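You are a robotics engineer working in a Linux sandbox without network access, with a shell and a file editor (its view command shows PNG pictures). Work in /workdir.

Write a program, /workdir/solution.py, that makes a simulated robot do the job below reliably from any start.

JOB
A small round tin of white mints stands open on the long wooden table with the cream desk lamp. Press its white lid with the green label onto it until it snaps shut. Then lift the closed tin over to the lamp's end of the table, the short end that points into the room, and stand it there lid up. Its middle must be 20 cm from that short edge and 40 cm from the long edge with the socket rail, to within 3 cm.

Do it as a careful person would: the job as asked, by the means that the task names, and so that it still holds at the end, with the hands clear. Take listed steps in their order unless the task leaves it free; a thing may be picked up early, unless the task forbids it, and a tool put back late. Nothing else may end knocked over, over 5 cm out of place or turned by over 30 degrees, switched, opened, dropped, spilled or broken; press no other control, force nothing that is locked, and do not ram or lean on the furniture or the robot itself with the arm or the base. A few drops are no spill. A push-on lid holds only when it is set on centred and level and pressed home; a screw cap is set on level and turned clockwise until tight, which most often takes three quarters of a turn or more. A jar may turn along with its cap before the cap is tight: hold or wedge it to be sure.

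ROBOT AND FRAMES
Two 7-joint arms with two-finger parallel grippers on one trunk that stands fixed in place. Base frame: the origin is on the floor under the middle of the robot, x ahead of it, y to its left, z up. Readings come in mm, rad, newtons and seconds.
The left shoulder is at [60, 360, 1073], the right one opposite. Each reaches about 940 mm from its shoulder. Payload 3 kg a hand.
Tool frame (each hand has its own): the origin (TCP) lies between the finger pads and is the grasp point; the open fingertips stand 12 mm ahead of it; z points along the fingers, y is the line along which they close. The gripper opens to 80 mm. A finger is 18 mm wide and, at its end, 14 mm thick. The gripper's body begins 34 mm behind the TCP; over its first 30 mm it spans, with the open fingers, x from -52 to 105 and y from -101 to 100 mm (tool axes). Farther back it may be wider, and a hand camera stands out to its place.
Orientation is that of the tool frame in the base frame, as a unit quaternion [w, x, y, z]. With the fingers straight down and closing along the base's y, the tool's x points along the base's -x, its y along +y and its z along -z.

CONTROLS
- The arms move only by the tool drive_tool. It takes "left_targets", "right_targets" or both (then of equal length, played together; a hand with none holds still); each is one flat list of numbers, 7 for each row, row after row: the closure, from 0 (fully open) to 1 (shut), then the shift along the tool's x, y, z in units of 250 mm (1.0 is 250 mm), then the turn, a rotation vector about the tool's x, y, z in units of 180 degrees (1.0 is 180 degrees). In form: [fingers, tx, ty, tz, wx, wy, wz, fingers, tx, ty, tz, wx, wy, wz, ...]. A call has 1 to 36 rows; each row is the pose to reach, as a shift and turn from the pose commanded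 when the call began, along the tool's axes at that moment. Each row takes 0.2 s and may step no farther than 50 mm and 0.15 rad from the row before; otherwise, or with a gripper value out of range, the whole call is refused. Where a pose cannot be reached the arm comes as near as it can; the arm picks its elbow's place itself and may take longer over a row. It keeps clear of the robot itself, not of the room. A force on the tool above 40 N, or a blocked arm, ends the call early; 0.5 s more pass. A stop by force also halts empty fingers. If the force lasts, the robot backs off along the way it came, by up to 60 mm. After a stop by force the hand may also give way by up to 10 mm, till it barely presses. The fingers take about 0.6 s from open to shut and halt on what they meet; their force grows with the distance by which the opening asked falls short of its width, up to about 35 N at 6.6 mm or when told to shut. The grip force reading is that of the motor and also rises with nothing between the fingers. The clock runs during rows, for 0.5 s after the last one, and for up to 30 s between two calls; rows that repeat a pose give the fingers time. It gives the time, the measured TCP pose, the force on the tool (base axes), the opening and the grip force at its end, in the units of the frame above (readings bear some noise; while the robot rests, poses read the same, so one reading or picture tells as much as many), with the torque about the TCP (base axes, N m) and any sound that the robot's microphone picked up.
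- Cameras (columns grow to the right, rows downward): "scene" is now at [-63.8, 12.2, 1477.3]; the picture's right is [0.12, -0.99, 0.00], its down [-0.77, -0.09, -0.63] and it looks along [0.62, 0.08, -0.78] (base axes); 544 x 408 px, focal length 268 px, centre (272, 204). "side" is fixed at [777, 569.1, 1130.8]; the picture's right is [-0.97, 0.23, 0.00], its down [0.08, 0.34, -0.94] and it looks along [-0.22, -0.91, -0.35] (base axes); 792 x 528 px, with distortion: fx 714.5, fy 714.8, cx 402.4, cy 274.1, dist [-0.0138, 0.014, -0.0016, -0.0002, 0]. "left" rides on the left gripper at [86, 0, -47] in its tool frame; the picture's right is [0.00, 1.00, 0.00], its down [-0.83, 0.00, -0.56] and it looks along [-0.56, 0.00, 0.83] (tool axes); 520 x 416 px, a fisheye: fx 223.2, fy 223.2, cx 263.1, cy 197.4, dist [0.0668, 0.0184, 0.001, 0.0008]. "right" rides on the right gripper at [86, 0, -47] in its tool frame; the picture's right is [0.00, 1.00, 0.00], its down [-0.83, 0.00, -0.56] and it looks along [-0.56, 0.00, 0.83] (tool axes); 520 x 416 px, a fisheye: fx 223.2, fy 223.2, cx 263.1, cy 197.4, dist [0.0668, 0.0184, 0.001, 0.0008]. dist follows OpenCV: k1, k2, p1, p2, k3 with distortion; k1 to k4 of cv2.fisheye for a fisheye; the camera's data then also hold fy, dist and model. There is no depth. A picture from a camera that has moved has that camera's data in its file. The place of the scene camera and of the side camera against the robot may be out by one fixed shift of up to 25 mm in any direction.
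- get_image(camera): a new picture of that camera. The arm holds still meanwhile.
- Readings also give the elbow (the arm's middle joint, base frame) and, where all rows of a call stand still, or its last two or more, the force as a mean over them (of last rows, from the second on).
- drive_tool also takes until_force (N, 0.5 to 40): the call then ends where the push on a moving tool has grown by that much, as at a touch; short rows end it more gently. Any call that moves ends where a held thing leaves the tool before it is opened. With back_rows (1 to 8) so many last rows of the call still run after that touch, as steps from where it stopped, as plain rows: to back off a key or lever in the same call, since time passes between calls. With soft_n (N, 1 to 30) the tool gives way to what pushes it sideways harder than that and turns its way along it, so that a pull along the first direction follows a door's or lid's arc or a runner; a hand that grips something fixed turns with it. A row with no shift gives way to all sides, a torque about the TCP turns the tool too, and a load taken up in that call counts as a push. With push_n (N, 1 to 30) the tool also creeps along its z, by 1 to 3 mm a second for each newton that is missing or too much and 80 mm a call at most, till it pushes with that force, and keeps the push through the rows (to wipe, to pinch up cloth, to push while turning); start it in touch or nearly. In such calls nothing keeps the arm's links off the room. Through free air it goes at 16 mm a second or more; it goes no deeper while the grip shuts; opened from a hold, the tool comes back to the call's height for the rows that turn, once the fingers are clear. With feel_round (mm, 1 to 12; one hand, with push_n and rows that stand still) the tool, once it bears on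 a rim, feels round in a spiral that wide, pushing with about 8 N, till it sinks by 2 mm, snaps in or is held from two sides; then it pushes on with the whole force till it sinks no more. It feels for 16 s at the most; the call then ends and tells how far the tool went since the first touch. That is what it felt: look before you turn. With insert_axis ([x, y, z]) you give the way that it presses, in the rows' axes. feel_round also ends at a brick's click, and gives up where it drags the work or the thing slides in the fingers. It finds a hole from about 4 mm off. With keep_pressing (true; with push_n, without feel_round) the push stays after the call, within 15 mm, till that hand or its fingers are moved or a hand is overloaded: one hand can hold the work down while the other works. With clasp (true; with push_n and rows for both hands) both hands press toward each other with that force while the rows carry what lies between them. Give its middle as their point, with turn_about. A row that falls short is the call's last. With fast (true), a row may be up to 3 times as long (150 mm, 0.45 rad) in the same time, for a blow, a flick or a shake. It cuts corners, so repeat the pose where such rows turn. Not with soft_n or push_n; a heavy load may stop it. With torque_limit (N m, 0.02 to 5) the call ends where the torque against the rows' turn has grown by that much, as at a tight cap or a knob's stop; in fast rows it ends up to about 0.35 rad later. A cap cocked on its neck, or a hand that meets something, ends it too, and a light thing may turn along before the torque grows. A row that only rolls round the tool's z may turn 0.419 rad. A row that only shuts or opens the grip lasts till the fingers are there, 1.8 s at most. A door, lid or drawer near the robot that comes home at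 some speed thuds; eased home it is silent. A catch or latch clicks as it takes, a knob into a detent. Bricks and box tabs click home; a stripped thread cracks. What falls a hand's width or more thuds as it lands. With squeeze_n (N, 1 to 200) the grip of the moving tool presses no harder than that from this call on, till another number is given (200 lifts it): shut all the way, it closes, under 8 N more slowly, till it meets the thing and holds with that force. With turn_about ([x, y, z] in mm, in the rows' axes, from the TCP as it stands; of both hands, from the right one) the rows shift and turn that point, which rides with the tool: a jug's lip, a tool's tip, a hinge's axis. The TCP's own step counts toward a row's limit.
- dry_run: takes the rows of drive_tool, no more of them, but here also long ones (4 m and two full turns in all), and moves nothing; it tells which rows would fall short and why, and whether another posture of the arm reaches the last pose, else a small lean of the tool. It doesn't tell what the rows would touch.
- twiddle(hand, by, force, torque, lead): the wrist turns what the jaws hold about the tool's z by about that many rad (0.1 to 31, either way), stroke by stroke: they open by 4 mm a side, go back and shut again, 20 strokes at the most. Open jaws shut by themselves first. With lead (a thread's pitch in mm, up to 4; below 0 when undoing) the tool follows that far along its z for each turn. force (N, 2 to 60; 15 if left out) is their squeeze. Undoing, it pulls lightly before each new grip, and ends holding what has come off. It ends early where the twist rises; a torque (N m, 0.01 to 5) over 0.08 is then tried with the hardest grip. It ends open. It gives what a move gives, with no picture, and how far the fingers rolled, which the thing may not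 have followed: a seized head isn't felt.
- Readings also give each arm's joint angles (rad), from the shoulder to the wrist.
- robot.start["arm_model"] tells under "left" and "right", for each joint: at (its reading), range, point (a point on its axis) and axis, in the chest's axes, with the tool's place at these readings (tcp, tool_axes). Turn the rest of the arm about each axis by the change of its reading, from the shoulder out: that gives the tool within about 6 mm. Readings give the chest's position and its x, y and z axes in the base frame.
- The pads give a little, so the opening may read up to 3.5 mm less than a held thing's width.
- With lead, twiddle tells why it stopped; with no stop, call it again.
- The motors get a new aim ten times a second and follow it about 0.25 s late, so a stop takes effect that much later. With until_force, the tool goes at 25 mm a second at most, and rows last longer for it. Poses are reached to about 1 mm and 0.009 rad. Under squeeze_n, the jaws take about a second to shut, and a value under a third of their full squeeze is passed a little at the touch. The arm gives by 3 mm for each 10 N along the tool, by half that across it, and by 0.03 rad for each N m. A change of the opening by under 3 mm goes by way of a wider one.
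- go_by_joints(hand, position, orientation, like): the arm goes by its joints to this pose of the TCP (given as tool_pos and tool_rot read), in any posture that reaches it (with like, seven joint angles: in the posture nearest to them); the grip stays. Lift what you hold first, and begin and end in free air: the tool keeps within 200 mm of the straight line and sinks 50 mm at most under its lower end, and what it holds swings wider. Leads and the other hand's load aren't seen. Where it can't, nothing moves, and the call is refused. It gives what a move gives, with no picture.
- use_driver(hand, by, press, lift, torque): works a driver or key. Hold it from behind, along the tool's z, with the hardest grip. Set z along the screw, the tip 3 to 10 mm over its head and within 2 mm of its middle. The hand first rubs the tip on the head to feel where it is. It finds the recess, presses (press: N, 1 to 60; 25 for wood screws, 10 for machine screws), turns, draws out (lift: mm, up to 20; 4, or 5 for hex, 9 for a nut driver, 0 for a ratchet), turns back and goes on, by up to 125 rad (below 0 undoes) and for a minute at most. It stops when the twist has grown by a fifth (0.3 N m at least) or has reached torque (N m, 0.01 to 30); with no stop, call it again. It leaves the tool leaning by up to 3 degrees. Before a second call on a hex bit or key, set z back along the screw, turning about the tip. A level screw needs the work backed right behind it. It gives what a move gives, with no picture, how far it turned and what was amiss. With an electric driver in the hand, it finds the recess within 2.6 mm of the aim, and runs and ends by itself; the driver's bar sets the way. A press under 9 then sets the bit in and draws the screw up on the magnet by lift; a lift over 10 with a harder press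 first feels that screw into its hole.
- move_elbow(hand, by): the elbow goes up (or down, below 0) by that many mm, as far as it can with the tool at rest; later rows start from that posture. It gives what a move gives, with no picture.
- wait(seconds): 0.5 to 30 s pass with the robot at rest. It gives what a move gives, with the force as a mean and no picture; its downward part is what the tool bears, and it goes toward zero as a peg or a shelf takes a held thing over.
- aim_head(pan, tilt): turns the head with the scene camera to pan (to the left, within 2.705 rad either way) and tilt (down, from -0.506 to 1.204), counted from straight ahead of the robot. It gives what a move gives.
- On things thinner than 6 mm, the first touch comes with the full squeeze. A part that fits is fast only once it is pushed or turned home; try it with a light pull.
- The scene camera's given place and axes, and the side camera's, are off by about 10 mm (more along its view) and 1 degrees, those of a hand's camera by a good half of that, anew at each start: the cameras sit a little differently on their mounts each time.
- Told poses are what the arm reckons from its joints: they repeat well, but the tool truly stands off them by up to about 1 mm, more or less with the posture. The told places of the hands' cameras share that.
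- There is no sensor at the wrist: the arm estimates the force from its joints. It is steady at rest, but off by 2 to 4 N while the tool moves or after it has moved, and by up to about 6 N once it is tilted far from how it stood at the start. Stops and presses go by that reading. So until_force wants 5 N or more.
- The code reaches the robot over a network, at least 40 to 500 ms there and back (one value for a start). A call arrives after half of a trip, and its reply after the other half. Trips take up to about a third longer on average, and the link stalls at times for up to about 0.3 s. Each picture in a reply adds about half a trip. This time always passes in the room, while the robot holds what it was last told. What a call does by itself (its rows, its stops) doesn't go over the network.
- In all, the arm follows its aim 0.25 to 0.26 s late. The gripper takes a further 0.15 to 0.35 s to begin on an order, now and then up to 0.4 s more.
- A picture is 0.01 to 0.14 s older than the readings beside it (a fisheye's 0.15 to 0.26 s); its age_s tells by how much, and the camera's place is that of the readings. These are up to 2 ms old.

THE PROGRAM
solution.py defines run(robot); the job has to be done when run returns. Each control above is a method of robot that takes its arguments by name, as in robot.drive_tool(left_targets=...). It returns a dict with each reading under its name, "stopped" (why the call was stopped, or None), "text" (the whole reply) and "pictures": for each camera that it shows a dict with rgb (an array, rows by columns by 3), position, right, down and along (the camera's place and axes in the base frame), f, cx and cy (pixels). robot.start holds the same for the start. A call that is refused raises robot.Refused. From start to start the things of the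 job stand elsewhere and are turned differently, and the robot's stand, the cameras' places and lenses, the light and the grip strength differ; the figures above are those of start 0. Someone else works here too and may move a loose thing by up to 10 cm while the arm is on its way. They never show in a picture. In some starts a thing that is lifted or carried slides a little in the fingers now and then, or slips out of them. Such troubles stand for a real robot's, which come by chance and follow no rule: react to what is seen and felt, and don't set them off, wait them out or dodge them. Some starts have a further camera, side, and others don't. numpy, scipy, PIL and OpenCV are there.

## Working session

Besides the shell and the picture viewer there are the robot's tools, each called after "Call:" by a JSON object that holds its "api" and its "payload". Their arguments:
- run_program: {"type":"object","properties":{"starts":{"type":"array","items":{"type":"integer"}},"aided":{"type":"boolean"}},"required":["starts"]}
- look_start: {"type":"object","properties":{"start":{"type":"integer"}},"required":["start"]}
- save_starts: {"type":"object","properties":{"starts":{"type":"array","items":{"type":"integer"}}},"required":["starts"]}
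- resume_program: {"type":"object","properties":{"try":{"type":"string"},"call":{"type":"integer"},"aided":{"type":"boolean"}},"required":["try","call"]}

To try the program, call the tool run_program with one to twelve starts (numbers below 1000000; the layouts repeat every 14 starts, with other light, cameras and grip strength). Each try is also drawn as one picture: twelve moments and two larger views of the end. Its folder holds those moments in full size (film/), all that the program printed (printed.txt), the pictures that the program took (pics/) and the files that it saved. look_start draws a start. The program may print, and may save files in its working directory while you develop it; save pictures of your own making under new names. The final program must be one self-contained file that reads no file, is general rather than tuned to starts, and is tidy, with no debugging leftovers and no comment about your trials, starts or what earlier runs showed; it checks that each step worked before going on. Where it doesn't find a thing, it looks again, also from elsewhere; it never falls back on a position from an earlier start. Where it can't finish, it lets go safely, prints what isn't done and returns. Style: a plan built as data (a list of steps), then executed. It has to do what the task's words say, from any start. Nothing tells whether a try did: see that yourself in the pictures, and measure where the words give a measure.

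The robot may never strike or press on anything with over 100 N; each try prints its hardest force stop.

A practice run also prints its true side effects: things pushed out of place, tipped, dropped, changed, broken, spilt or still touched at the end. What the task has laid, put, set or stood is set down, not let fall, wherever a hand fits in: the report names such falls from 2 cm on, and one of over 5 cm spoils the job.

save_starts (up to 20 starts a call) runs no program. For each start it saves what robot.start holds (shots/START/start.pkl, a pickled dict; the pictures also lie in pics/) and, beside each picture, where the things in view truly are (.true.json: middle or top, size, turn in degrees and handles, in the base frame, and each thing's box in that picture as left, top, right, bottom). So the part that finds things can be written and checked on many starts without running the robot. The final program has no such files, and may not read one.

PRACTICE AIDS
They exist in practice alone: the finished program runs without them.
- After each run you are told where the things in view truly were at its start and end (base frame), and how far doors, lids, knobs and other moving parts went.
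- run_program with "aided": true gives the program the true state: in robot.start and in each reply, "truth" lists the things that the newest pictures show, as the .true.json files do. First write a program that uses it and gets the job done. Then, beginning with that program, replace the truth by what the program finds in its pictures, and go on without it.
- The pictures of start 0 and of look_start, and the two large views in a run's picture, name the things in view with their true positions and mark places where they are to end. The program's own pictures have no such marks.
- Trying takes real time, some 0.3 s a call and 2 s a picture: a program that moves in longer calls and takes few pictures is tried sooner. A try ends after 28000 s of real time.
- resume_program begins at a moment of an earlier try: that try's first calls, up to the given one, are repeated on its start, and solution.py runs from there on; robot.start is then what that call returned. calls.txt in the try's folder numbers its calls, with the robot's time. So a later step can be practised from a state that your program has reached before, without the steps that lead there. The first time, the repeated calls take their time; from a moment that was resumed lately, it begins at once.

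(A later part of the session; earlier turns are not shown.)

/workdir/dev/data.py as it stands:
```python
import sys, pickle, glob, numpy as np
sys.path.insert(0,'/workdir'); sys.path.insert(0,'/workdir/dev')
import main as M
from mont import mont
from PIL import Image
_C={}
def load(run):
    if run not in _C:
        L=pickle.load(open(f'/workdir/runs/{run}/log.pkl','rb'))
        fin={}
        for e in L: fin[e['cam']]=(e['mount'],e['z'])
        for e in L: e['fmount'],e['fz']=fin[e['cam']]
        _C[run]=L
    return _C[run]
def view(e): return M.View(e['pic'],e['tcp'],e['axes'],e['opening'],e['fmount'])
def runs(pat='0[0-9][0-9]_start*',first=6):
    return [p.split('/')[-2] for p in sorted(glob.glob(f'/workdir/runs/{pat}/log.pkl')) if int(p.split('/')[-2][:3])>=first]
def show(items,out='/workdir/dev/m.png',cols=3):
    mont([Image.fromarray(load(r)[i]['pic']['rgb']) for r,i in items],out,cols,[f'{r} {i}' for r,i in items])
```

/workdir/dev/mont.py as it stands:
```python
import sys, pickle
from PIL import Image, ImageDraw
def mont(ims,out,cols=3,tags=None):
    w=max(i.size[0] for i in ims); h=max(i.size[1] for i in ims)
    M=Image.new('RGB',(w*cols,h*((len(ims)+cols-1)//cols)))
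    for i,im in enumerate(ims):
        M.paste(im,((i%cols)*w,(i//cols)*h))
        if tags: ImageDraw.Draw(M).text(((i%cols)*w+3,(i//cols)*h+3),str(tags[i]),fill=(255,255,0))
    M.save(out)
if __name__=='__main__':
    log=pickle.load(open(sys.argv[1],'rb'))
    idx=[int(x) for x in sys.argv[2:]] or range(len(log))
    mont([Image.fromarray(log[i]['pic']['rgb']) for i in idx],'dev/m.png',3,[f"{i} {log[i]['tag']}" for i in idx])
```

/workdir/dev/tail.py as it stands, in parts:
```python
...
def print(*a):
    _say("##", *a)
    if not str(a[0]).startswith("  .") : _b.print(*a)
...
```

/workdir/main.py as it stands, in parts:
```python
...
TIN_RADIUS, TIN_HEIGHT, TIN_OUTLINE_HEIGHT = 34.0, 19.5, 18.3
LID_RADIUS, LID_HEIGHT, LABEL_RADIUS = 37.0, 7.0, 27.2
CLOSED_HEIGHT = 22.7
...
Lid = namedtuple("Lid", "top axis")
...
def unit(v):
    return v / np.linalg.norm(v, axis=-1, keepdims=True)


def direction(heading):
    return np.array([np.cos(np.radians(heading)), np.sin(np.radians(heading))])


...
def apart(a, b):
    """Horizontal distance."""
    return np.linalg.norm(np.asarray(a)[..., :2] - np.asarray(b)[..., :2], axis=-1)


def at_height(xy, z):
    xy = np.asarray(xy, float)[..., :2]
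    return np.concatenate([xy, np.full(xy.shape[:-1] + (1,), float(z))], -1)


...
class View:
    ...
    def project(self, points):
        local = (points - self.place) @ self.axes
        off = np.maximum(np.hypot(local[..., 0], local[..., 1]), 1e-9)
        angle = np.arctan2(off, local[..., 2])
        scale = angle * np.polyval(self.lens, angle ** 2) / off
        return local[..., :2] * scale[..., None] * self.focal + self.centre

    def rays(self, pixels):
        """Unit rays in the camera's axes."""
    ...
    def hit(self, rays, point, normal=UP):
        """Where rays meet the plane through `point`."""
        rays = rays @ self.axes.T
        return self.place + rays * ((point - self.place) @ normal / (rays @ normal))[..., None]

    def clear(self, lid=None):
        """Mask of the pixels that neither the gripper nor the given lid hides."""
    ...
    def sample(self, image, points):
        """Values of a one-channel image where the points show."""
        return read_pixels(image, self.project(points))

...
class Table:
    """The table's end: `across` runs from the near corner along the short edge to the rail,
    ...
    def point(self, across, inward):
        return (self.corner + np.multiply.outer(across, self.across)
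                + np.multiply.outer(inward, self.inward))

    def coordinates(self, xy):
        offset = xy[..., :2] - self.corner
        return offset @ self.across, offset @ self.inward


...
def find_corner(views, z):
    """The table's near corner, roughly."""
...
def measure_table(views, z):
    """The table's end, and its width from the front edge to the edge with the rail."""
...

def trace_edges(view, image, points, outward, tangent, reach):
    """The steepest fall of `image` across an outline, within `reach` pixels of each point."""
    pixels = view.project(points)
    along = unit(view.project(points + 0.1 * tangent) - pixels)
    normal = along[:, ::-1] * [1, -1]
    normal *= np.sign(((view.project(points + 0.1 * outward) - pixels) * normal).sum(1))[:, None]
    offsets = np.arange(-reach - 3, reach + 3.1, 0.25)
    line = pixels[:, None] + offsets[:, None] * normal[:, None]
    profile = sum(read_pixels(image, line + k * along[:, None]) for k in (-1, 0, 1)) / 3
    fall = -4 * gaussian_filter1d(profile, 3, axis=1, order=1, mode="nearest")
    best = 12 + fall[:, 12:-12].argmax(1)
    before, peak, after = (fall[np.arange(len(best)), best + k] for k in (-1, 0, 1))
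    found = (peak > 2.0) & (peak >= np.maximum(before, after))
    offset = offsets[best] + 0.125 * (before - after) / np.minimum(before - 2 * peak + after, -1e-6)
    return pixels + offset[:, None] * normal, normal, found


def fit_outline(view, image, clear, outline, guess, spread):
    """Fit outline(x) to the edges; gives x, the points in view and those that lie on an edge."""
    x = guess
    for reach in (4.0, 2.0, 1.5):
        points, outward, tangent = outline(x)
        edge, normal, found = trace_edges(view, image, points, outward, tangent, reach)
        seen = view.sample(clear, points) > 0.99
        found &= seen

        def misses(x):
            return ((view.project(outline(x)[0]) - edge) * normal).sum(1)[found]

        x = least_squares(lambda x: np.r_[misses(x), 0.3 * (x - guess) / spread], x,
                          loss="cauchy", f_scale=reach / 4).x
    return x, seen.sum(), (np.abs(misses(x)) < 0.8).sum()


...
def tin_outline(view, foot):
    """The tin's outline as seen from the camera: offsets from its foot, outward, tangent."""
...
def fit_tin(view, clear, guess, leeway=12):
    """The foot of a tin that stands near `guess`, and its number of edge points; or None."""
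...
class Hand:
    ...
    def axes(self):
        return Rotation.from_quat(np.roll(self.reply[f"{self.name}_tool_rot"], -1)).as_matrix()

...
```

```bash
cd /workdir; cat > dev/e2.py <<'EOF'
from data import *
import cv2
from scipy.optimize import least_squares
rows=[]
def img(v,mode):
    r=v.rgb[...,0]; g=v.rgb[...,1]
    return {'R':-r,'Rlin':-255*(r/255)**2.2*3,'Y':-(r+g)/2,'Ylin':-255*3*((r/255)**2.2+(g/255)**2.2)/2}[mode]
modes=['R','Rlin','Y','Ylin']
for r in runs():
    L=load(r)
    for i,e in enumerate(L):
        if 'lid' not in e or 'mint tin lid' not in e['fresh']: continue
        t=e['truth']['mint tin lid']
        if t['tilt']>1: continue
        top=np.array(t['centre'][:2]+[t['foot_top_z'][1]],float)
        if t['foot_top_z'][0]==750: top[2]=757
        elif t['centre'][2]==769: top[2]=772.7
        else: top[2]=(t['centre'][2]+3.5+t['foot_top_z'][1]+t['foot_top_z'][0]+7)/3
        v=view(e); cl=v.clear(); d=np.linalg.norm(top-v.place)
        if d>450: continue
        res=[]
        for m in modes:
            x,seen,good=M.fit_outline(v,img(v,m),cl,M.label_outline,np.r_[top if e['lid'] is None else e['lid'][0],0,0],np.array([10,10,10,.2,.2]))
            res.append(x[2] if good>0.8*seen and seen>50 else np.nan)
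        rows.append((r+e['cam'],d,v.place[2]-top[2],top[2],e['fz'],res))
pickle.dump(rows,open('e2.pkl','wb'))
keys=sorted({r[0] for r in rows}); print(len(rows))
for k,m in enumerate(modes):
    A=[];b=[]
    for key,d,h,z,fz,res in rows:
        if np.isnan(res[k]): continue
        # dz = off_run - h*(a + b*d/223/27)
        A.append([-h,-h*d/223/27]+[key==q for q in keys]); b.append(res[k]-z)
    A=np.array(A,float);b=np.array(b); w=1/(0.3+ (-A[:,0])/200)
    s=np.linalg.lstsq(A*w[:,None],b*w,rcond=None)[0]
    fz=np.array([[r[4] for r in rows if r[0]==q][0]-750 for q in keys])
    print(m,len(b),'R',round(27.2/(1+s[0]),2),'px',round(-s[1],2),'rms',np.std(A@s-b).round(2),'off-tablez',(s[2:]-fz).round(1), 'tablez', fz.round(1))
EOF
cd dev; time python3 e2.py
```

```text
272
R 272 R 26.98 px -0.33 rms 0.26 off-tablez [-0.3 -0.2  0.3  0.3  0.   0.1  0.1  0.1  0.4 -0.1 -0.   0.4  0.3 -0.2
  0.2  0. ] tablez [ 1.2  1.   1.3  0.7  0.7  0.6  1.1  1.5  1.  -0.1  2.4  0.7  0.3  1.2
 -0.6  1.3]
Rlin 270 R 27.14 px -0.19 rms 0.28 off-tablez [-0.3 -0.2  0.1  0.1 -0.3 -0.2  0.  -0.1  0.1 -0.1 -0.3  0.1  0.1 -0.5
  0.  -0.3] tablez [ 1.2  1.   1.3  0.7  0.7  0.6  1.1  1.5  1.  -0.1  2.4  0.7  0.3  1.2
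 -0.6  1.3]
Y 272 R 26.96 px -0.31 rms 0.26 off-tablez [-0.3 -0.1  0.3  0.3  0.   0.1  0.1  0.1  0.4 -0.1 -0.   0.4  0.3 -0.2
  0.2  0. ] tablez [ 1.2  1.   1.3  0.7  0.7  0.6  1.1  1.5  1.  -0.1  2.4  0.7  0.3  1.2
 -0.6  1.3]
Ylin 266 R 27.09 px -0.21 rms 0.26 off-tablez [-0.3 -0.2  0.1  0.2 -0.2 -0.1  0.1 -0.1  0.2 -0.1 -0.2  0.2  0.1 -0.4
  0.1 -0.2] tablez [ 1.2  1.   1.3  0.7  0.7  0.6  1.1  1.5  1.  -0.1  2.4  0.7  0.3  1.2
 -0.6  1.3]
real	0m31.058s
user	0m28.443s
sys	0m1.613s
```

```bash
cd /workdir; python3 - <<'EOF'
import re
s=open('main.py').read()
s=s.replace("LID_RADIUS, LID_HEIGHT, LABEL_RADIUS = 37.0, 7.0, 27.2","LID_RADIUS, LID_HEIGHT, LABEL_RADIUS = 37.0, 7.0, 27.0")
s=s.replace("def trace_edges(view, image, points, outward, tangent, reach):","def trace_edges(view, image, points, outward, tangent, reach, bleed=0.0):")
s=s.replace("return pixels + offset[:, None] * normal, normal, found","return pixels + (offset[:, None] + bleed) * normal, normal, found")
s=s.replace("def fit_outline(view, image, clear, outline, guess, spread):","def fit_outline(view, image, clear, outline, guess, spread, bleed=0.0):")
s=s.replace("trace_edges(view, image, points, outward, tangent, reach)\n","trace_edges(view, image, points, outward, tangent, reach, bleed)\n")
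open('main.py','w').write(s)
EOF
cat > dev/e3.py <<'EOF'
from data import *
import cv2
rows=[]; ims=[]
for r in runs():
    L=load(r)
    for i,e in enumerate(L):
        if 'lid' not in e or 'mint tin lid' not in e['fresh']: continue
        t=e['truth']['mint tin lid']; n=e['truth']['mint tin']
        if t['tilt']>0 or np.abs(np.array(t['centre'])-n['centre']-[0,0,9.4]).max()>1.1: continue
        top=np.array(t['centre'][:2]+[t['foot_top_z'][1]],float)
        v=view(e); cl=v.clear(); d=np.linalg.norm(top-v.place)
        if d>250: continue
        x,seen,good=M.fit_outline(v,-v.rgb[...,0],cl,M.label_outline,np.r_[top if e['lid'] is None else e['lid'][0],0,0],np.array([10,10,10,.2,.2]),0.33)
        if good<0.8*seen: continue
        ontable=n['foot_top_z'][0]==750
        foot=x[:3]-[0,0,22.7]
        off,outw,tan=M.tin_outline(v,foot)
        lid=M.Lid(x[:3],M.UP); cl2=v.clear(lid)
        edge,normal,found=M.trace_edges(v,v.pale,foot+off,outw,tan,3.0)
        ok=found&(v.sample(cl2,foot+off)>.99)
        base=ok&(off[:,2]==0); fl=ok&(np.arange(len(off))>=90)
        p=v.hit(v.rays(edge[base]),foot); rad=M.apart(p,foot)
        sight=M.unit(M.at_height(v.place-foot,0)); c=outw[base]@sight
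        el=np.degrees(np.arctan2(v.place[2]-foot[2],M.apart(v.place,foot)-34))
        rr=v.rays(edge[fl])@v.axes.T; rr=M.unit(rr[:,:2]); q=foot[:2]-v.place[:2]; fr=np.abs(rr[:,0]*q[1]-rr[:,1]*q[0])
        md=lambda a: round(float(np.median(a)),2) if len(a)>2 else np.nan
        rows.append((d,el,md(rad[c>0.85]),md(rad[c<0.85]),md(fr),x[2]-e['fz'] if ontable else np.nan,e['grip']))
        if len(rows)%5==0: print(r,i,np.round(rows[-1],2),base.sum(),fl.sum())
R=np.array(rows,float)
for lo,hi in((0,95),(95,115),(115,160),(160,250)):
    m=(R[:,0]>lo)&(R[:,0]<=hi); print(lo,hi,m.sum(),np.nanmean(R[m],0).round(2),np.nanstd(R[m],0).round(2))
EOF
cd dev; time python3 e3.py 2>&1 | grep -v Warn
```

```text
  m=(R[:,0]>lo)&(R[:,0]<=hi); print(lo,hi,m.sum(),np.nanmean(R[m],0).round(2),np.nanstd(R[m],0).round(2))
  var = nanvar(a, axis=axis, dtype=dtype, out=out, ddof=ddof,
006_start1 34 [93.79 53.   33.24 33.44   nan   nan  1.  ] 28 0
007_start0 21 [94.3  53.86 34.18 34.16   nan 24.03  1.  ] 27 0
007_start0 26 [89.62 54.97 33.18 33.31   nan   nan  1.  ] 26 0
007_start0 31 [97.97 62.86 33.09   nan   nan 22.8   0.  ] 16 0
007_start10 19 [101.48  54.74  33.8   33.71    nan  24.03   1.  ] 27 0
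007_start10 24 [101.65  46.46  33.1   33.18    nan    nan   1.  ] 33 0
007_start10 29 [149.64  67.66    nan    nan    nan  22.74   0.  ] 0 0
007_start10 34 [105.68  52.56  33.04  33.19    nan    nan   1.  ] 28 0
007_start10 39 [112.77  58.75  33.05  33.21    nan  22.6    0.  ] 22 0
007_start10 44 [100.78  54.01  33.16  33.19    nan    nan   1.  ] 27 0
007_start10 49 [146.28  69.01    nan    nan    nan  22.71   0.  ] 0 0
007_start10 54 [100.4   53.81  33.15  33.19    nan    nan   1.  ] 27 0
007_start10 59 [117.7   57.3   32.95  33.12    nan  22.56   0.  ] 23 0
007_start10 68 [180.78  72.01    nan    nan    nan  23.1    0.  ] 0 0
007_start2 20 [143.6   69.02    nan    nan    nan  22.42   0.  ] 0 0
007_start2 25 [92.57 48.73 33.18 33.28   nan   nan  1.  ] 31 0
007_start2 30 [91.34 48.97 33.16 33.24   nan   nan  1.  ] 31 0
007_start2 35 [91.87 49.25 33.19 33.2    nan   nan  1.  ] 31 0
007_start2 40 [104.56  58.26  33.03  33.29    nan  22.84   0.  ] 23 0
007_start2 45 [168.08  72.91    nan    nan    nan  23.03   0.  ] 0 0
007_start2 50 [91.96 49.02 33.14 33.2    nan   nan  1.  ] 31 0
007_start2 55 [92.99 48.67 33.15 33.24   nan   nan  1.  ] 32 0
007_start2 60 [91.96 48.99 33.15 33.23   nan   nan  1.  ] 32 0
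007_start2 65 [104.16  58.17  32.99  33.22    nan  22.99   0.  ] 22 0
007_start3 20 [129.9   66.86  33.08    nan    nan  22.7    0.  ] 5 0
007_start3 25 [94.61 52.1  33.18 33.25   nan   nan  1.  ] 29 0
007_start6 23 [153.07  70.37    nan    nan    nan  22.86   0.  ] 0 0
007_start6 28 [138.16  68.2     nan    nan    nan  22.97   0.  ] 0 0
007_start9 27 [95.4  55.79 33.12 33.29   nan   nan  1.  ] 26 0
0 95 36 [92.06 50.27 33.19 33.27   nan 24.03  1.  ] [1.63 2.15 0.17 0.16  nan 0.   0.  ]
95 115 53 [103.39  55.45  33.12  33.25    nan  22.88   0.62] [4.34 4.27 0.16 0.13  nan 0.39 0.48]
115 160 37 [135.06  67.11  33.06  33.15    nan  22.74   0.  ] [10.22  3.68  0.11  0.03   nan  0.32  0.  ]
160 250 23 [182.9   70.11  33.05  33.09    nan  23.01   0.  ] [16.21  5.29  0.19  0.03   nan  0.47  0.  ]
real	0m14.970s
user	0m12.750s
sys	0m1.575s
```

```bash
cd /workdir; cat > dev/e4.py <<'EOF'
from data import *
import cv2
from scipy.optimize import least_squares
S=[]; items=[]
for r in runs():
    L=load(r); n0=0
    for i,e in enumerate(L):
        if 'mint tin' not in e['fresh']: continue
        t=e['truth'].get('mint tin lid'); n=e['truth']['mint tin']
        if t and M.apart(t['centre'],n['centre'])<60: continue
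        v=view(e); foot=M.at_height(n['centre'],e['fz']); d=np.linalg.norm(foot-v.place)
        if d>300: continue
        lid=None if e.get('lid') is None else M.Lid(*e['lid'])
        cl=v.clear(lid)
        fit=M.fit_tin(v,cl,foot,3)
        if fit is None: continue
        n0+=1
        if n0>14: break
        off,outw,tan=M.tin_outline(v,fit[0])
        edge,normal,found=M.trace_edges(v,v.pale,fit[0]+off,outw,tan,2.0)
        ok=found&(v.sample(cl,fit[0]+off)>.99)
        if ok.sum()<70: continue
        kind=np.where(np.arange(len(off))>=90,2,np.where(off[:,2]>0,1,0))
        S.append((v,foot,edge[ok],normal[ok],outw[ok],off[ok,2],kind[ok],d)); items.append((r,i))
print(len(S))
def res(x,split=False):
    Rb,Rt,H,Rf,b=x[:5]; out=[]
    for k,(v,foot,edge,normal,outw,h,kind,d) in enumerate(S):
        f=foot+np.r_[x[5+2*k:7+2*k],0]
        R=np.array([Rb,Rt,Rf])[kind]; hh=np.where(kind==1,H,h)
        p=f+R[:,None]*outw+hh[:,None]*M.UP
        out.append(((v.project(p)-edge)*normal).sum(1)+b)
    return out if split else np.concatenate(out)
for fix in (None,0.33,0.0):
    f=(lambda x:res(x)) if fix is None else (lambda x:np.r_[res(x),1000*(x[4]-fix)])
    s=least_squares(f,np.r_[33,34,19,33,fix or 0.3,np.zeros(2*len(S))],loss='soft_l1',f_scale=0.3)
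    print(s.x[:5].round(2),np.median(np.abs(s.fun)),s.x[5:].reshape(-1,2).mean(0).round(2),s.x[5:].reshape(-1,2).std(0).round(2))
o=sorted(range(len(S)),key=lambda k:S[k][-1])[:12:2]
ims=[]
for k in o:
    v,foot=S[k][:2]; c=v.project(foot+10*M.UP).astype(int); im=Image.fromarray(v.rgb.astype(np.uint8)).crop((c[0]-65,c[1]-65,c[0]+65,c[1]+65)).resize((520,520),Image.BICUBIC)
    from PIL import ImageDraw
    D=ImageDraw.Draw(im)
    for p in (S[k][2]-c+65+0.5)*4: D.ellipse((p[0]-1,p[1]-1,p[0]+1,p[1]+1),fill=(0,255,255))
    ims.append(im)
mont(ims,'m.png',3,[str(items[k]) for k in o])
EOF
cd dev; time python3 e4.py 2>&1 | grep -v Warn
```

```text
54
[33.41 33.72 19.08 33.82  0.42] 0.18002372637051706 [0.74 0.05] [1.35 1.15]
[33.48 33.78 19.18 33.89  0.33] 0.18106752947597995 [0.71 0.05] [1.32 1.13]
[33.73 33.98 19.53 34.16  0.  ] 0.1898198691644173 [0.59 0.05] [1.21 1.07]
real	0m22.503s
user	0m31.526s
sys	0m0.652s
```

View /workdir/dev/m.png

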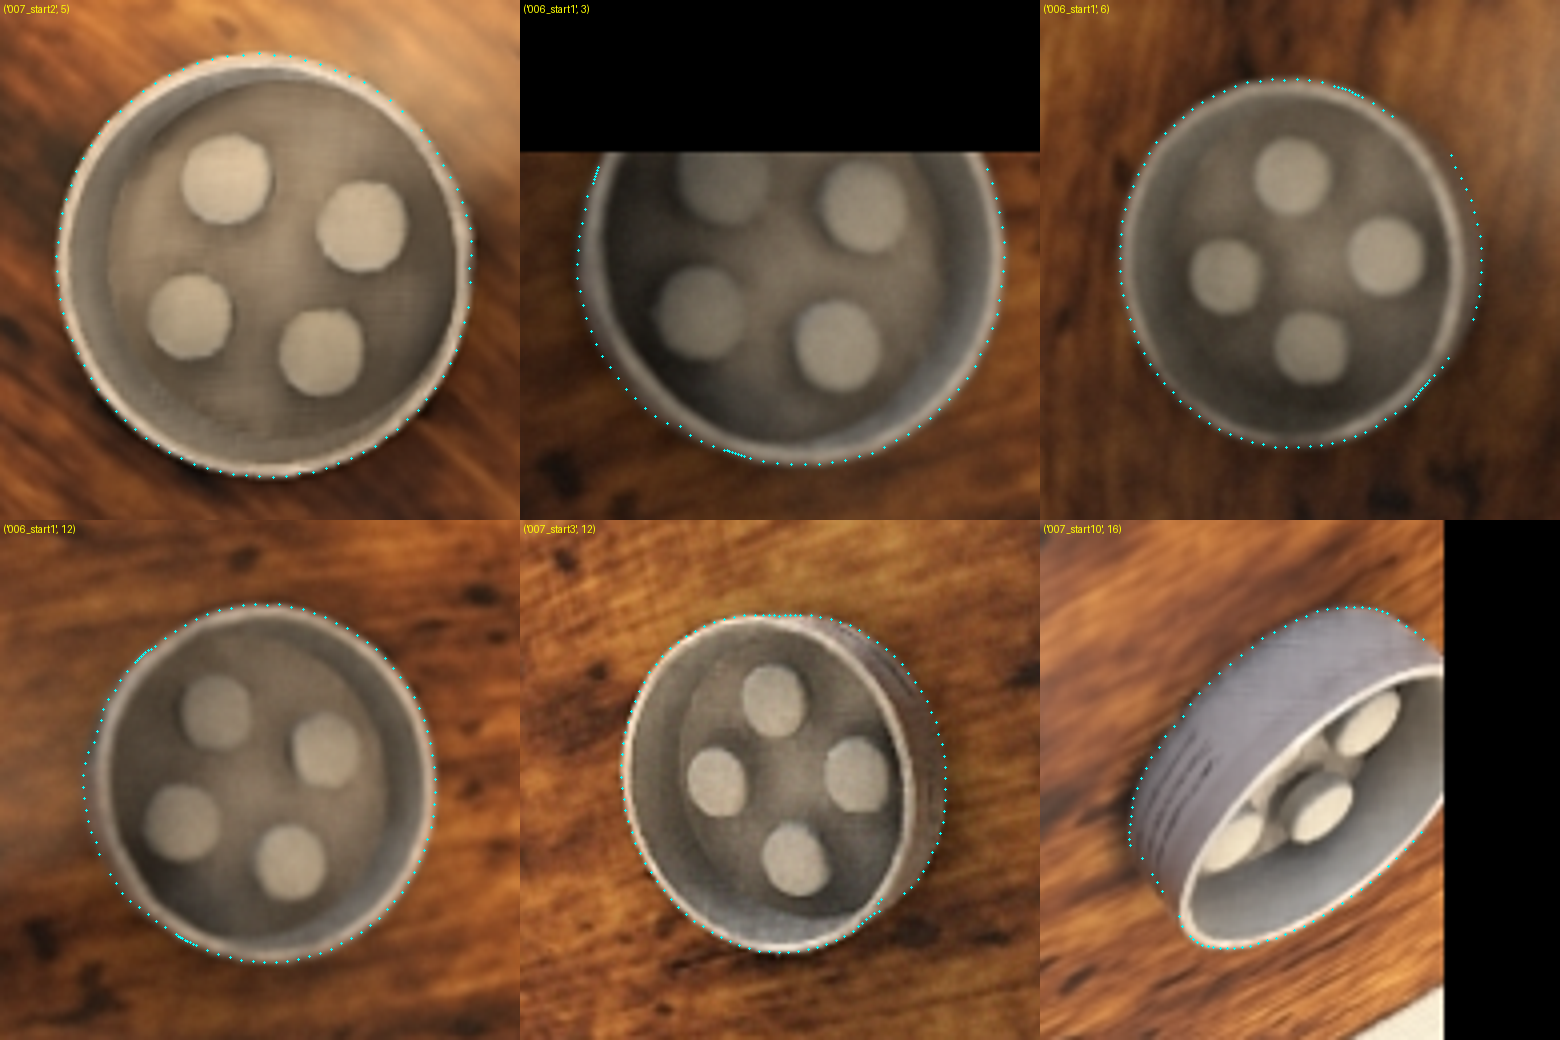

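```bash
cd /workdir; cat > dev/e5.py <<'EOF'
from data import *
import cv2
r='007_start3'; L=load(r); top=np.array(L[0]['truth']['work wing']['top'][:2])
corner=top+700*M.direction(135)-400*M.direction(45)
T=M.Table(45,corner@M.direction(45),corner@M.direction(-45))
A,I=np.meshgrid(np.arange(-60,880),np.arange(-60,400))
ims=[]
for i in (0,2,7):
    e=L[i]; v=view(e); P=M.at_height(T.point(A,I),e['fz'])
    im=np.stack([v.sample(v.rgb[...,c],P) for c in range(3)],-1).astype(np.uint8)
    im[60,::4]=im[::4,60]=im[::4,860]=(0,255,255)
    ims.append(Image.fromarray(im))
ims.append(Image.fromarray(L[7]['pic']['rgb']))
mont(ims,'m.png',2)
for r in runs():
    L=load(r); top=np.array(L[0]['truth']['work wing']['top'][:2]); corner=top+700*M.direction(135)-400*M.direction(45)
    V=[view(e) for e in L[:8] if e['cam']=='left']
    t,w=M.measure_table(V,L[0]['fz']); rough=M.find_corner(V,L[0]['fz'])
    T=M.Table(45,corner@M.direction(45),corner@M.direction(-45))
    print(r,t.heading,np.round(T.coordinates(t.corner),1),np.round(T.coordinates(t.point(w,200)),1),'rough',rough.heading,np.round(T.coordinates(rough.corner),1))
EOF
cd dev; time python3 e5.py 2>&1 | grep -v Warn
```

```text
006_start1 45.0 [ 2.8 -5.1] [791.1 194.9] rough 45.0 [ -2.2 -10.1]
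007_start0 44.875 [ 2.2 -3.1] [788.1 198.6] rough 45.0 [  0.6 -12.3]
007_start10 45.0 [ 2.6 -3.4] [786.2 196.6] rough 45.0 [-1.4 -8.4]
007_start12 45.375 [ 3.6 -0.9] [792.  193.9] rough 46.0 [-6.4  0.2]
007_start2 45.0 [ 4.8 -1.1] [792.5 198.9] rough 45.0 [-0.2 -6.1]
007_start3 45.25 [ 4.  -3.5] [789.2 193.1] rough 46.0 [-2.6 -1.5]
007_start6 45.25 [ 0.7 -2.1] [789.3 194.5] rough 45.0 [-7.1 -9.7]
007_start9 45.125 [ 3.9 -1.5] [791.7 196.8] rough 45.0 [-1.5 -7.3]
real	0m15.149s
user	0m14.866s
sys	0m0.361s
```

View /workdir/dev/m.png

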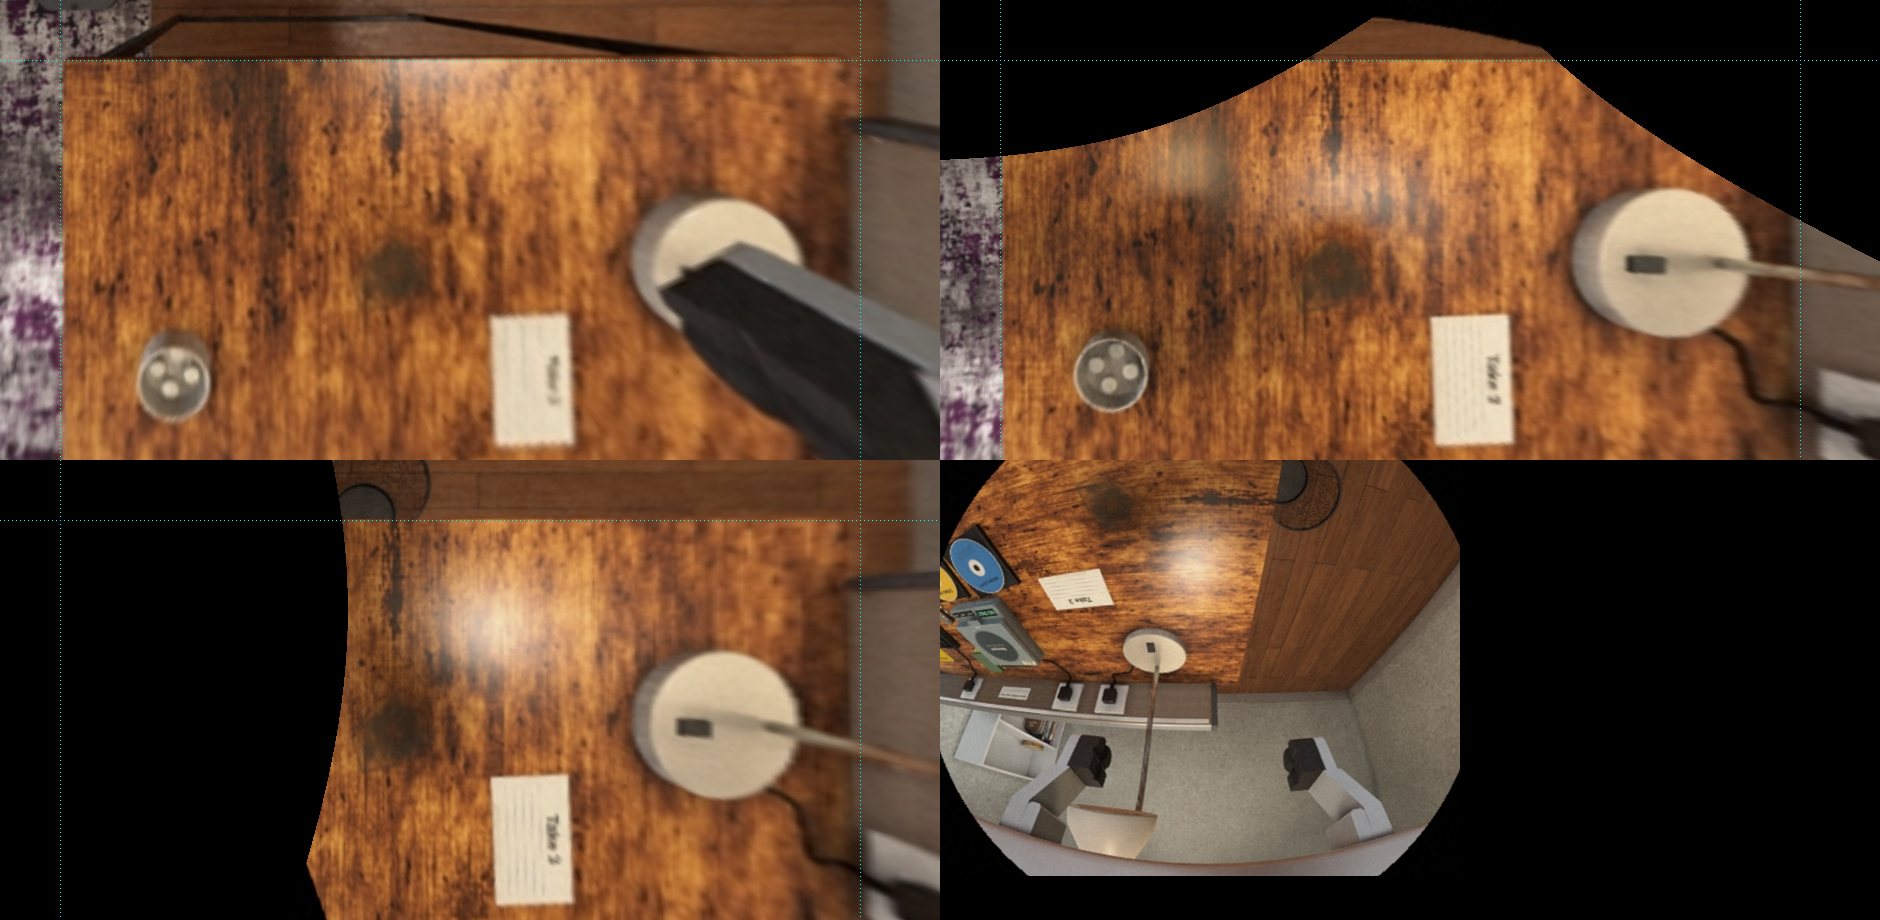

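```bash
cd /workdir; grep -h -i "stopped" runs/007_start9/calls.txt | cut -c1-400 | head -5; head -c 600 runs/007_start9/calls.txt; python3 - <<'EOF'
import pickle
for r in ('005_start3','005_start9'):
    L=pickle.load(open(f'/workdir/runs/{r}/log.pkl','rb'))
    print({e['rd'].get('stopped') for e in L})
EOF
grep -h "stopped" runs/00[2-5]*/printed.txt | sed 's/.*stopped/stopped/' | sort | uniq -c | sort -rn | head; sed 's/np.float64//g' runs/007_start9/debug.txt | cut -c1-210 | sed -n '28,200p'
```

```text
1 1.1 s drive_tool
2 2.5 s drive_tool
3 4.1 s drive_tool
4 6.1 s drive_tool
5 7.5 s wait
6 7.8 s get_image
7 9.2 s wait
8 9.5 s get_image
9 12.5 s drive_tool
10 15.1 s drive_tool
11 16.5 s wait
12 16.8 s get_image
13 20.2 s drive_tool
14 21.5 s wait
15 21.8 s get_image
16 25.3 s drive_tool
17 26.6 s wait
18 26.9 s get_image
19 30.5 s drive_tool
20 31.8 s wait
21 32.1 s get_image
22 35.6 s drive_tool
23 37.0 s wait
24 37.3 s get_image
25 43.4 s drive_tool
26 44.7 s wait
27 45.0 s get_image
28 49.3 s drive_tool
29 53.3 s drive_tool
30 54.6 s wait
31 54.9 s get_image
32 58.3 s drive_tool
33 59.6 {None}
{None}
      8 stopped in row 6 (right hand): the force on the tool changed by as much as was asked; the commanded pose now lies on the row's line, as far along as the tool got pics [] []
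      6 stopped', 'text', 'time', 'chest position', 'chest axes', 'head pan, tilt', 'truth', 'pictures']
      3 stopped in row 7 (right hand): the force on the tool changed by as much as was asked; the commanded pose now lies on the row's line, as far along as the tool got pics [] []
      3 stopped in row 7 (right hand): the force on the tool changed by as muc 
      2 stopped in row 9 (right hand): the force on the tool changed by as muc 
      2 stopped in row 8 (right hand): the force on the tool changed by as muc 
      1 stopped', 'text', 'time', 'left_tool_pos', 'left_tool_rot', 'left_wrist_force', 'left_ft_torque', 'left_opening', 'left_gripper_force', 'left_joint angles', 'left_elbow', 'right_tool_pos', 'right_tool_rot', 'right_wrist_force', 'right_ft_torque', 'right_opening', 'right_gripper_force', 'right_joint angles', 'right_elbow', 'chest position', 'chest axes', 'head pan, tilt', 'taken', 'truth', 'pictures', 'arm_model'])
      1 stopped', 'text', 'time', 'left_tool_pos', 'left_tool_rot', 'left_wrist_force', 'left_ft_torque', 'left_opening', 'left_gripper_force', 'left_joint angles', 'left_elbow', 'right_tool_pos', 'right_tool_rot', 'right_wrist_force', 'right_ft_torque', 'right_opening', 'right_gripper_force', 'right_joint angles', 'right_elbow', "left joints allow a turn about the tool's z of", 'chest position', 'chest axes', 'head pan, tilt', 'truth', 'pictures'])
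      1 stopped', 'text', 'time', 'chest position', 'chest axes', 'head pan, tilt', 'heard', 'truth', 'pictures']
      1 stopped', 'text', 'taken', 'truth', 'pictures'])
  80.9 ## lid [ 819.7 -250.2  752.7], tin [788.5  57.6 754.1]
  80.9 ## press the lid onto the tin till it snaps
  84.7 r 11 g 0.0 {} [819.5, -250.4, 881.4] F [-1.0, 2.3, 1.8] o 79.9  
  86.1 r 3 g 0.0 {} [819.4, -250.5, 825.3] F [0.2, 0.7, 3.5] o 79.9  
  87.4    pic 14 (0.3s) lid ([815.4, -246.5, 756.5], (0.0)) ([813.0, -247.0, 753.0], [750.0, 757.0], 0) | tin None ([788.0, 57.0, 760.0], [750.0, 769.0], 0)
  89.5 r 3 g 0.0 {} [815.4, -246.6, 780.7] F [0.7, 0.7, 2.9] o 79.9  
  90.8    pic 15 (0.2s) lid ([815.6, -246.6, 757.3], (0.2)) ([813.0, -247.0, 753.0], [750.0, 757.0], 0) | tin None ([788.0, 57.0, 760.0], [750.0, 769.0], 0)
  92.7 r 2 g 0.0 {} [815.1, -245.9, 774.8] F [0.6, 1.0, 4.1] o 79.9  
  94.7 r 6 g 0.0 {'until_force': 6.0} [815.0, -246.2, 767.3] F [0.2, 1.9, 2.8] o 79.9  
  98.0 r 17 g 0.0 {'until_force': 6.0} [815.4, -246.3, 762.7] F [-0.6, 2.5, 3.9] o 79.9 stopped in row 12 (right hand): the force on the tool changed by as much as was asked; the 
  99.2 r 2 g 0.0 {} [815.5, -246.2, 762.8] F [-0.2, 2.4, 3.9] o 79.9  
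 101.2 r 4 g 1.0 {} [815.4, -246.2, 763.1] F [0.1, 2.2, 2.8] o 73.9  
 103.6 r 4 g 1.0 {} [815.7, -246.0, 802.4] F [-0.1, 0.9, -0.5] o 72.7  
 104.9    pic 16 (0.3s) lid ([815.7, -245.1, 796.7], (0.4)) ([813.0, -246.0, 793.0], [789.0, 797.0], 0) | tin None ([788.0, 57.0, 760.0], [750.0, 769.0], 0)
 109.3 r 14 g 1.0 {} [680.2, -89.0, 801.8] F [0.5, 0.4, 0.6] o 0.0 stopped in row 14 (right hand): the held thing left the tool; the commanded pose is now th 
 109.3 ##   setback: the thing slipped out of the fingers
 111.7 r 4 g 0.0 {} [680.3, -89.0, 801.7] F [0.4, 0.1, 0.9] o 79.9  
 113.3 r 4 g 0.0 {} [680.2, -89.3, 882.0] F [-0.2, 0.8, -0.6] o 79.9  
 114.6    pic 17 (0.2s) lid ([727.1, -133.1, 755.4], (0.3)) ([724.0, -134.0, 753.0], [750.0, 757.0], 0) | tin [786.8, 55.8, 755.7] ([788.0, 57.0, 760.0], [750.0, 769.0], 0)
 114.6 ## press the lid onto the tin till it snaps
 119.0 r 14 g 0.0 {} [468.2, -390.0, 999.8] F [-0.3, -0.3, 1.2] o 79.9  
 124.0 l 21 g 0.0 {} [727.0, -133.4, 879.7] F [0.0, 0.2, -1.1] o 79.9  
 125.4 l 3 g 0.0 {} [726.8, -133.3, 830.1] F [0.5, 0.0, -1.0] o 79.9  
 126.7    pic 18 (0.2s) lid ([725.5, -135.1, 754.8], (0.1)) ([724.0, -134.0, 753.0], [750.0, 757.0], 0) | tin [785.5, 54.4, 753.0] ([788.0, 57.0, 760.0], [750.0, 769.0], 0)
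 128.8 l 3 g 0.0 {} [725.1, -135.5, 781.3] F [-0.1, -0.7, -1.0] o 79.9  
 130.1    pic 19 (0.2s) lid ([725.2, -135.0, 755.7], (0.1)) ([724.0, -134.0, 753.0], [750.0, 757.0], 0) | tin None ([788.0, 57.0, 760.0], [750.0, 769.0], 0)
 132.0 l 2 g 0.0 {} [725.0, -135.4, 774.8] F [-0.7, -0.6, -1.8] o 79.9  
 134.0 l 6 g 0.0 {'until_force': 6.0} [725.2, -135.6, 767.6] F [0.1, 0.2, 0.4] o 79.9  
 137.9 l 17 g 0.0 {'until_force': 6.0} [726.1, -135.6, 763.2] F [-0.5, 0.6, -0.3] o 79.9 stopped in row 16 (left hand): the force on the tool changed by as much as was asked; the  
 139.1 l 2 g 0.0 {} [726.0, -135.6, 763.1] F [-0.9, 0.2, -0.2] o 79.9  
 140.9 l 4 g 1.0 {} [725.7, -135.5, 764.0] F [-0.2, -0.2, -1.0] o 73.4  
 142.5 l 4 g 1.0 {} [726.1, -135.6, 802.7] F [-0.6, 0.0, -1.8] o 73.4  
 143.8    pic 20 (0.1s) lid ([724.9, -135.8, 794.7], (0.0)) ([723.0, -135.0, 792.0], [788.0, 796.0], 0) | tin [783.1, 53.0, 753.4] ([788.0, 57.0, 760.0], [750.0, 769.0], 0)
 147.8 l 13 g 1.0 {} [786.5, 54.8, 801.3] F [0.0, -1.0, -2.4] o 72.2  
 149.1    pic 21 (0.1s) lid ([784.0, 54.8, 793.2], (1.3)) ([783.0, 56.0, 791.0], [786.0, 795.0], 1) | tin [788.2, 56.9, 751.5] ([788.0, 57.0, 760.0], [750.0, 769.0], 0)
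 149.1 ##   .lid [-4.2 -2.1 41.7] from the tin, tilted 1.3
 150.9 l 2 g 1.0 {} [790.4, 56.9, 795.4] F [-0.6, -1.3, -1.5] o 72.2  
 152.2    pic 22 (0.1s) lid ([788.3, 57.2, 787.5], (1.1)) ([787.0, 58.0, 785.0], [780.0, 789.0], 1) | tin [788.1, 57.2, 751.7] ([788.0, 57.0, 760.0], [750.0, 769.0], 0)
 152.2 ##   .lid [ 0.1 -0.  35.8] from the tin, tilted 1.1
 158.0 l 22 g 1.0 {'until_force': 6.0} [791.3, 56.5, 781.2] F [-0.6, -0.4, 0.7] o 72.2 stopped in row 22 (left hand): the force on the tool changed by as much as was asked; the  
 158.0 ##   .touch -1.3
 159.3    pic 23 (0.1s) lid ([789.3, 57.0, 772.9], (0.8)) ([788.0, 58.0, 771.0], [766.0, 775.0], 1) | tin [788.5, 57.1, 749.7] ([787.0, 58.0, 760.0], [750.0, 770.0], 0)
 159.3 ##   .seated [ 0.8 -0.2 23.2] tilted 0.8
 162.9 l 20 g 1.0 {'until_force': 20.0} [792.1, 56.6, 780.1] F [-1.7, -0.4, 2.1] o 72.2 stopped in row 11 (left hand): the force on the tool changed by as much as was asked; the  snap
 162.9 ##   .press 20.0: -2.4 snap
 164.9 l 4 g 0.0 {} [791.2, 56.8, 778.4] F [-1.2, -2.0, -1.8] o 79.9  
 166.4 l 3 g 0.0 {} [791.2, 56.7, 834.3] F [-0.7, -0.6, -1.7] o 79.9  
 167.7    pic 24 (0.2s) lid ([789.3, 56.3, 770.8], (0.0)) ([788.0, 58.0, 769.0], [766.0, 773.0], 0) | tin None ([788.0, 58.0, 760.0], [750.0, 769.0], 0)
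 167.7 ## stand the closed tin at the lamp's end
 169.9 l 4 g 0.0 {} [788.2, 56.5, 841.2] F [-1.4, 0.9, -0.3] o 79.9  
 171.3    pic 25 (0.2s) lid ([789.5, 56.6, 770.1], (0.2)) ([788.0, 58.0, 769.0], [766.0, 773.0], 0) | tin None ([788.0, 58.0, 760.0], [750.0, 769.0], 0)
 173.3 l 3 g 0.0 {} [788.0, 56.7, 792.9] F [-0.9, -0.5, 0.4] o 79.9  
 174.6    pic 26 (0.2s) lid ([788.9, 56.8, 771.0], (0.1)) ([788.0, 58.0, 769.0], [766.0, 773.0], 0) | tin None ([788.0, 58.0, 760.0], [750.0, 769.0], 0)
 176.5 l 2 g 0.0 {} [789.0, 57.1, 786.4] F [0.6, 1.2, 0.2] o 79.9  
 179.5 l 11 g 0.0 {'until_force': 6.0} [788.9, 56.9, 770.9] F [-0.1, -0.3, 0.3] o 79.9  
 181.5 l 4 g 1.0 {} [788.8, 56.8, 770.7] F [-0.5, -0.3, -0.2] o 72.5  
 183.1 l 4 g 1.0 {} [789.3, 57.3, 809.9] F [-0.3, 0.7, -2.0] o 72.5  
 184.4    pic 27 (0.2s) lid ([789.1, 55.9, 810.6], (0.2)) ([788.0, 57.0, 808.0], [805.0, 812.0], 0) | tin None ([788.0, 57.0, 799.0], [789.0, 809.0], 0)
 186.3    pic 28 (0.2s) lid ([789.1, 55.9, 810.5], (0.2)) ([788.0, 57.0, 808.0], [805.0, 812.0], 0) | tin None ([788.0, 57.0, 799.0], [789.0, 809.0], 0)
 189.2 l 7 g 1.0 {} [755.2, 152.5, 809.9] F [-0.1, 0.1, -1.9] o 72.5  
 190.5    pic 29 (0.2s) lid ([754.9, 151.5, 810.3], (0.1)) ([753.0, 152.0, 808.0], [804.0, 811.0], 0) | tin None ([753.0, 152.0, 798.0], [789.0, 808.0], 0)
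 192.3 l 2 g 1.0 {} [755.0, 152.3, 809.5] F [0.1, -0.5, -0.7] o 72.5  
 195.3 l 11 g 1.0 {'until_force': 6.0} [754.8, 152.5, 779.2] F [0.7, 1.0, -0.4] o 72.5  
 199.7 l 23 g 1.0 {'until_force': 6.0} [755.2, 152.0, 771.0] F [-1.1, -0.5, 0.7] o 72.5 stopped in row 17 (left hand): the force on the tool changed by as much as was asked; the  
 201.7 l 4 g 0.0 {} [755.2, 152.0, 770.9] F [-1.1, -0.6, 0.1] o 79.9  
 203.1 l 3 g 0.0 {} [754.9, 152.5, 825.4] F [-1.1, -1.2, -1.5] o 79.9  
 204.4    pic 30 (0.3s) lid ([755.3, 151.3, 770.7], (0.1)) ([754.0, 152.0, 769.0], [766.0, 773.0], 0) | tin None ([754.0, 152.0, 760.0], [750.0, 769.0], 0)
 204.4 ## take the hands clear
 206.8 l 4 g 0.0 {} [707.8, 166.5, 878.3] F [0.4, 0.6, -0.3] o 79.9  
 208.1    pic 31 (0.3s) lid ([756.2, 150.9, 769.7], (0.1)) ([754.0, 152.0, 769.0], [766.0, 773.0], 0) | tin None ([754.0, 152.0, 760.0], [750.0, 769.0], 0)
 212.2 l 13 g 0.0 {} [469.6, 390.9, 999.4] F [-0.5, -0.7, -0.5] o 79.9  
 212.2 ## done: the closed tin stands 1 mm from its place
 212.2 ## true goal [763. 156.]
 212.2 ## time 212.2 pics 32
```

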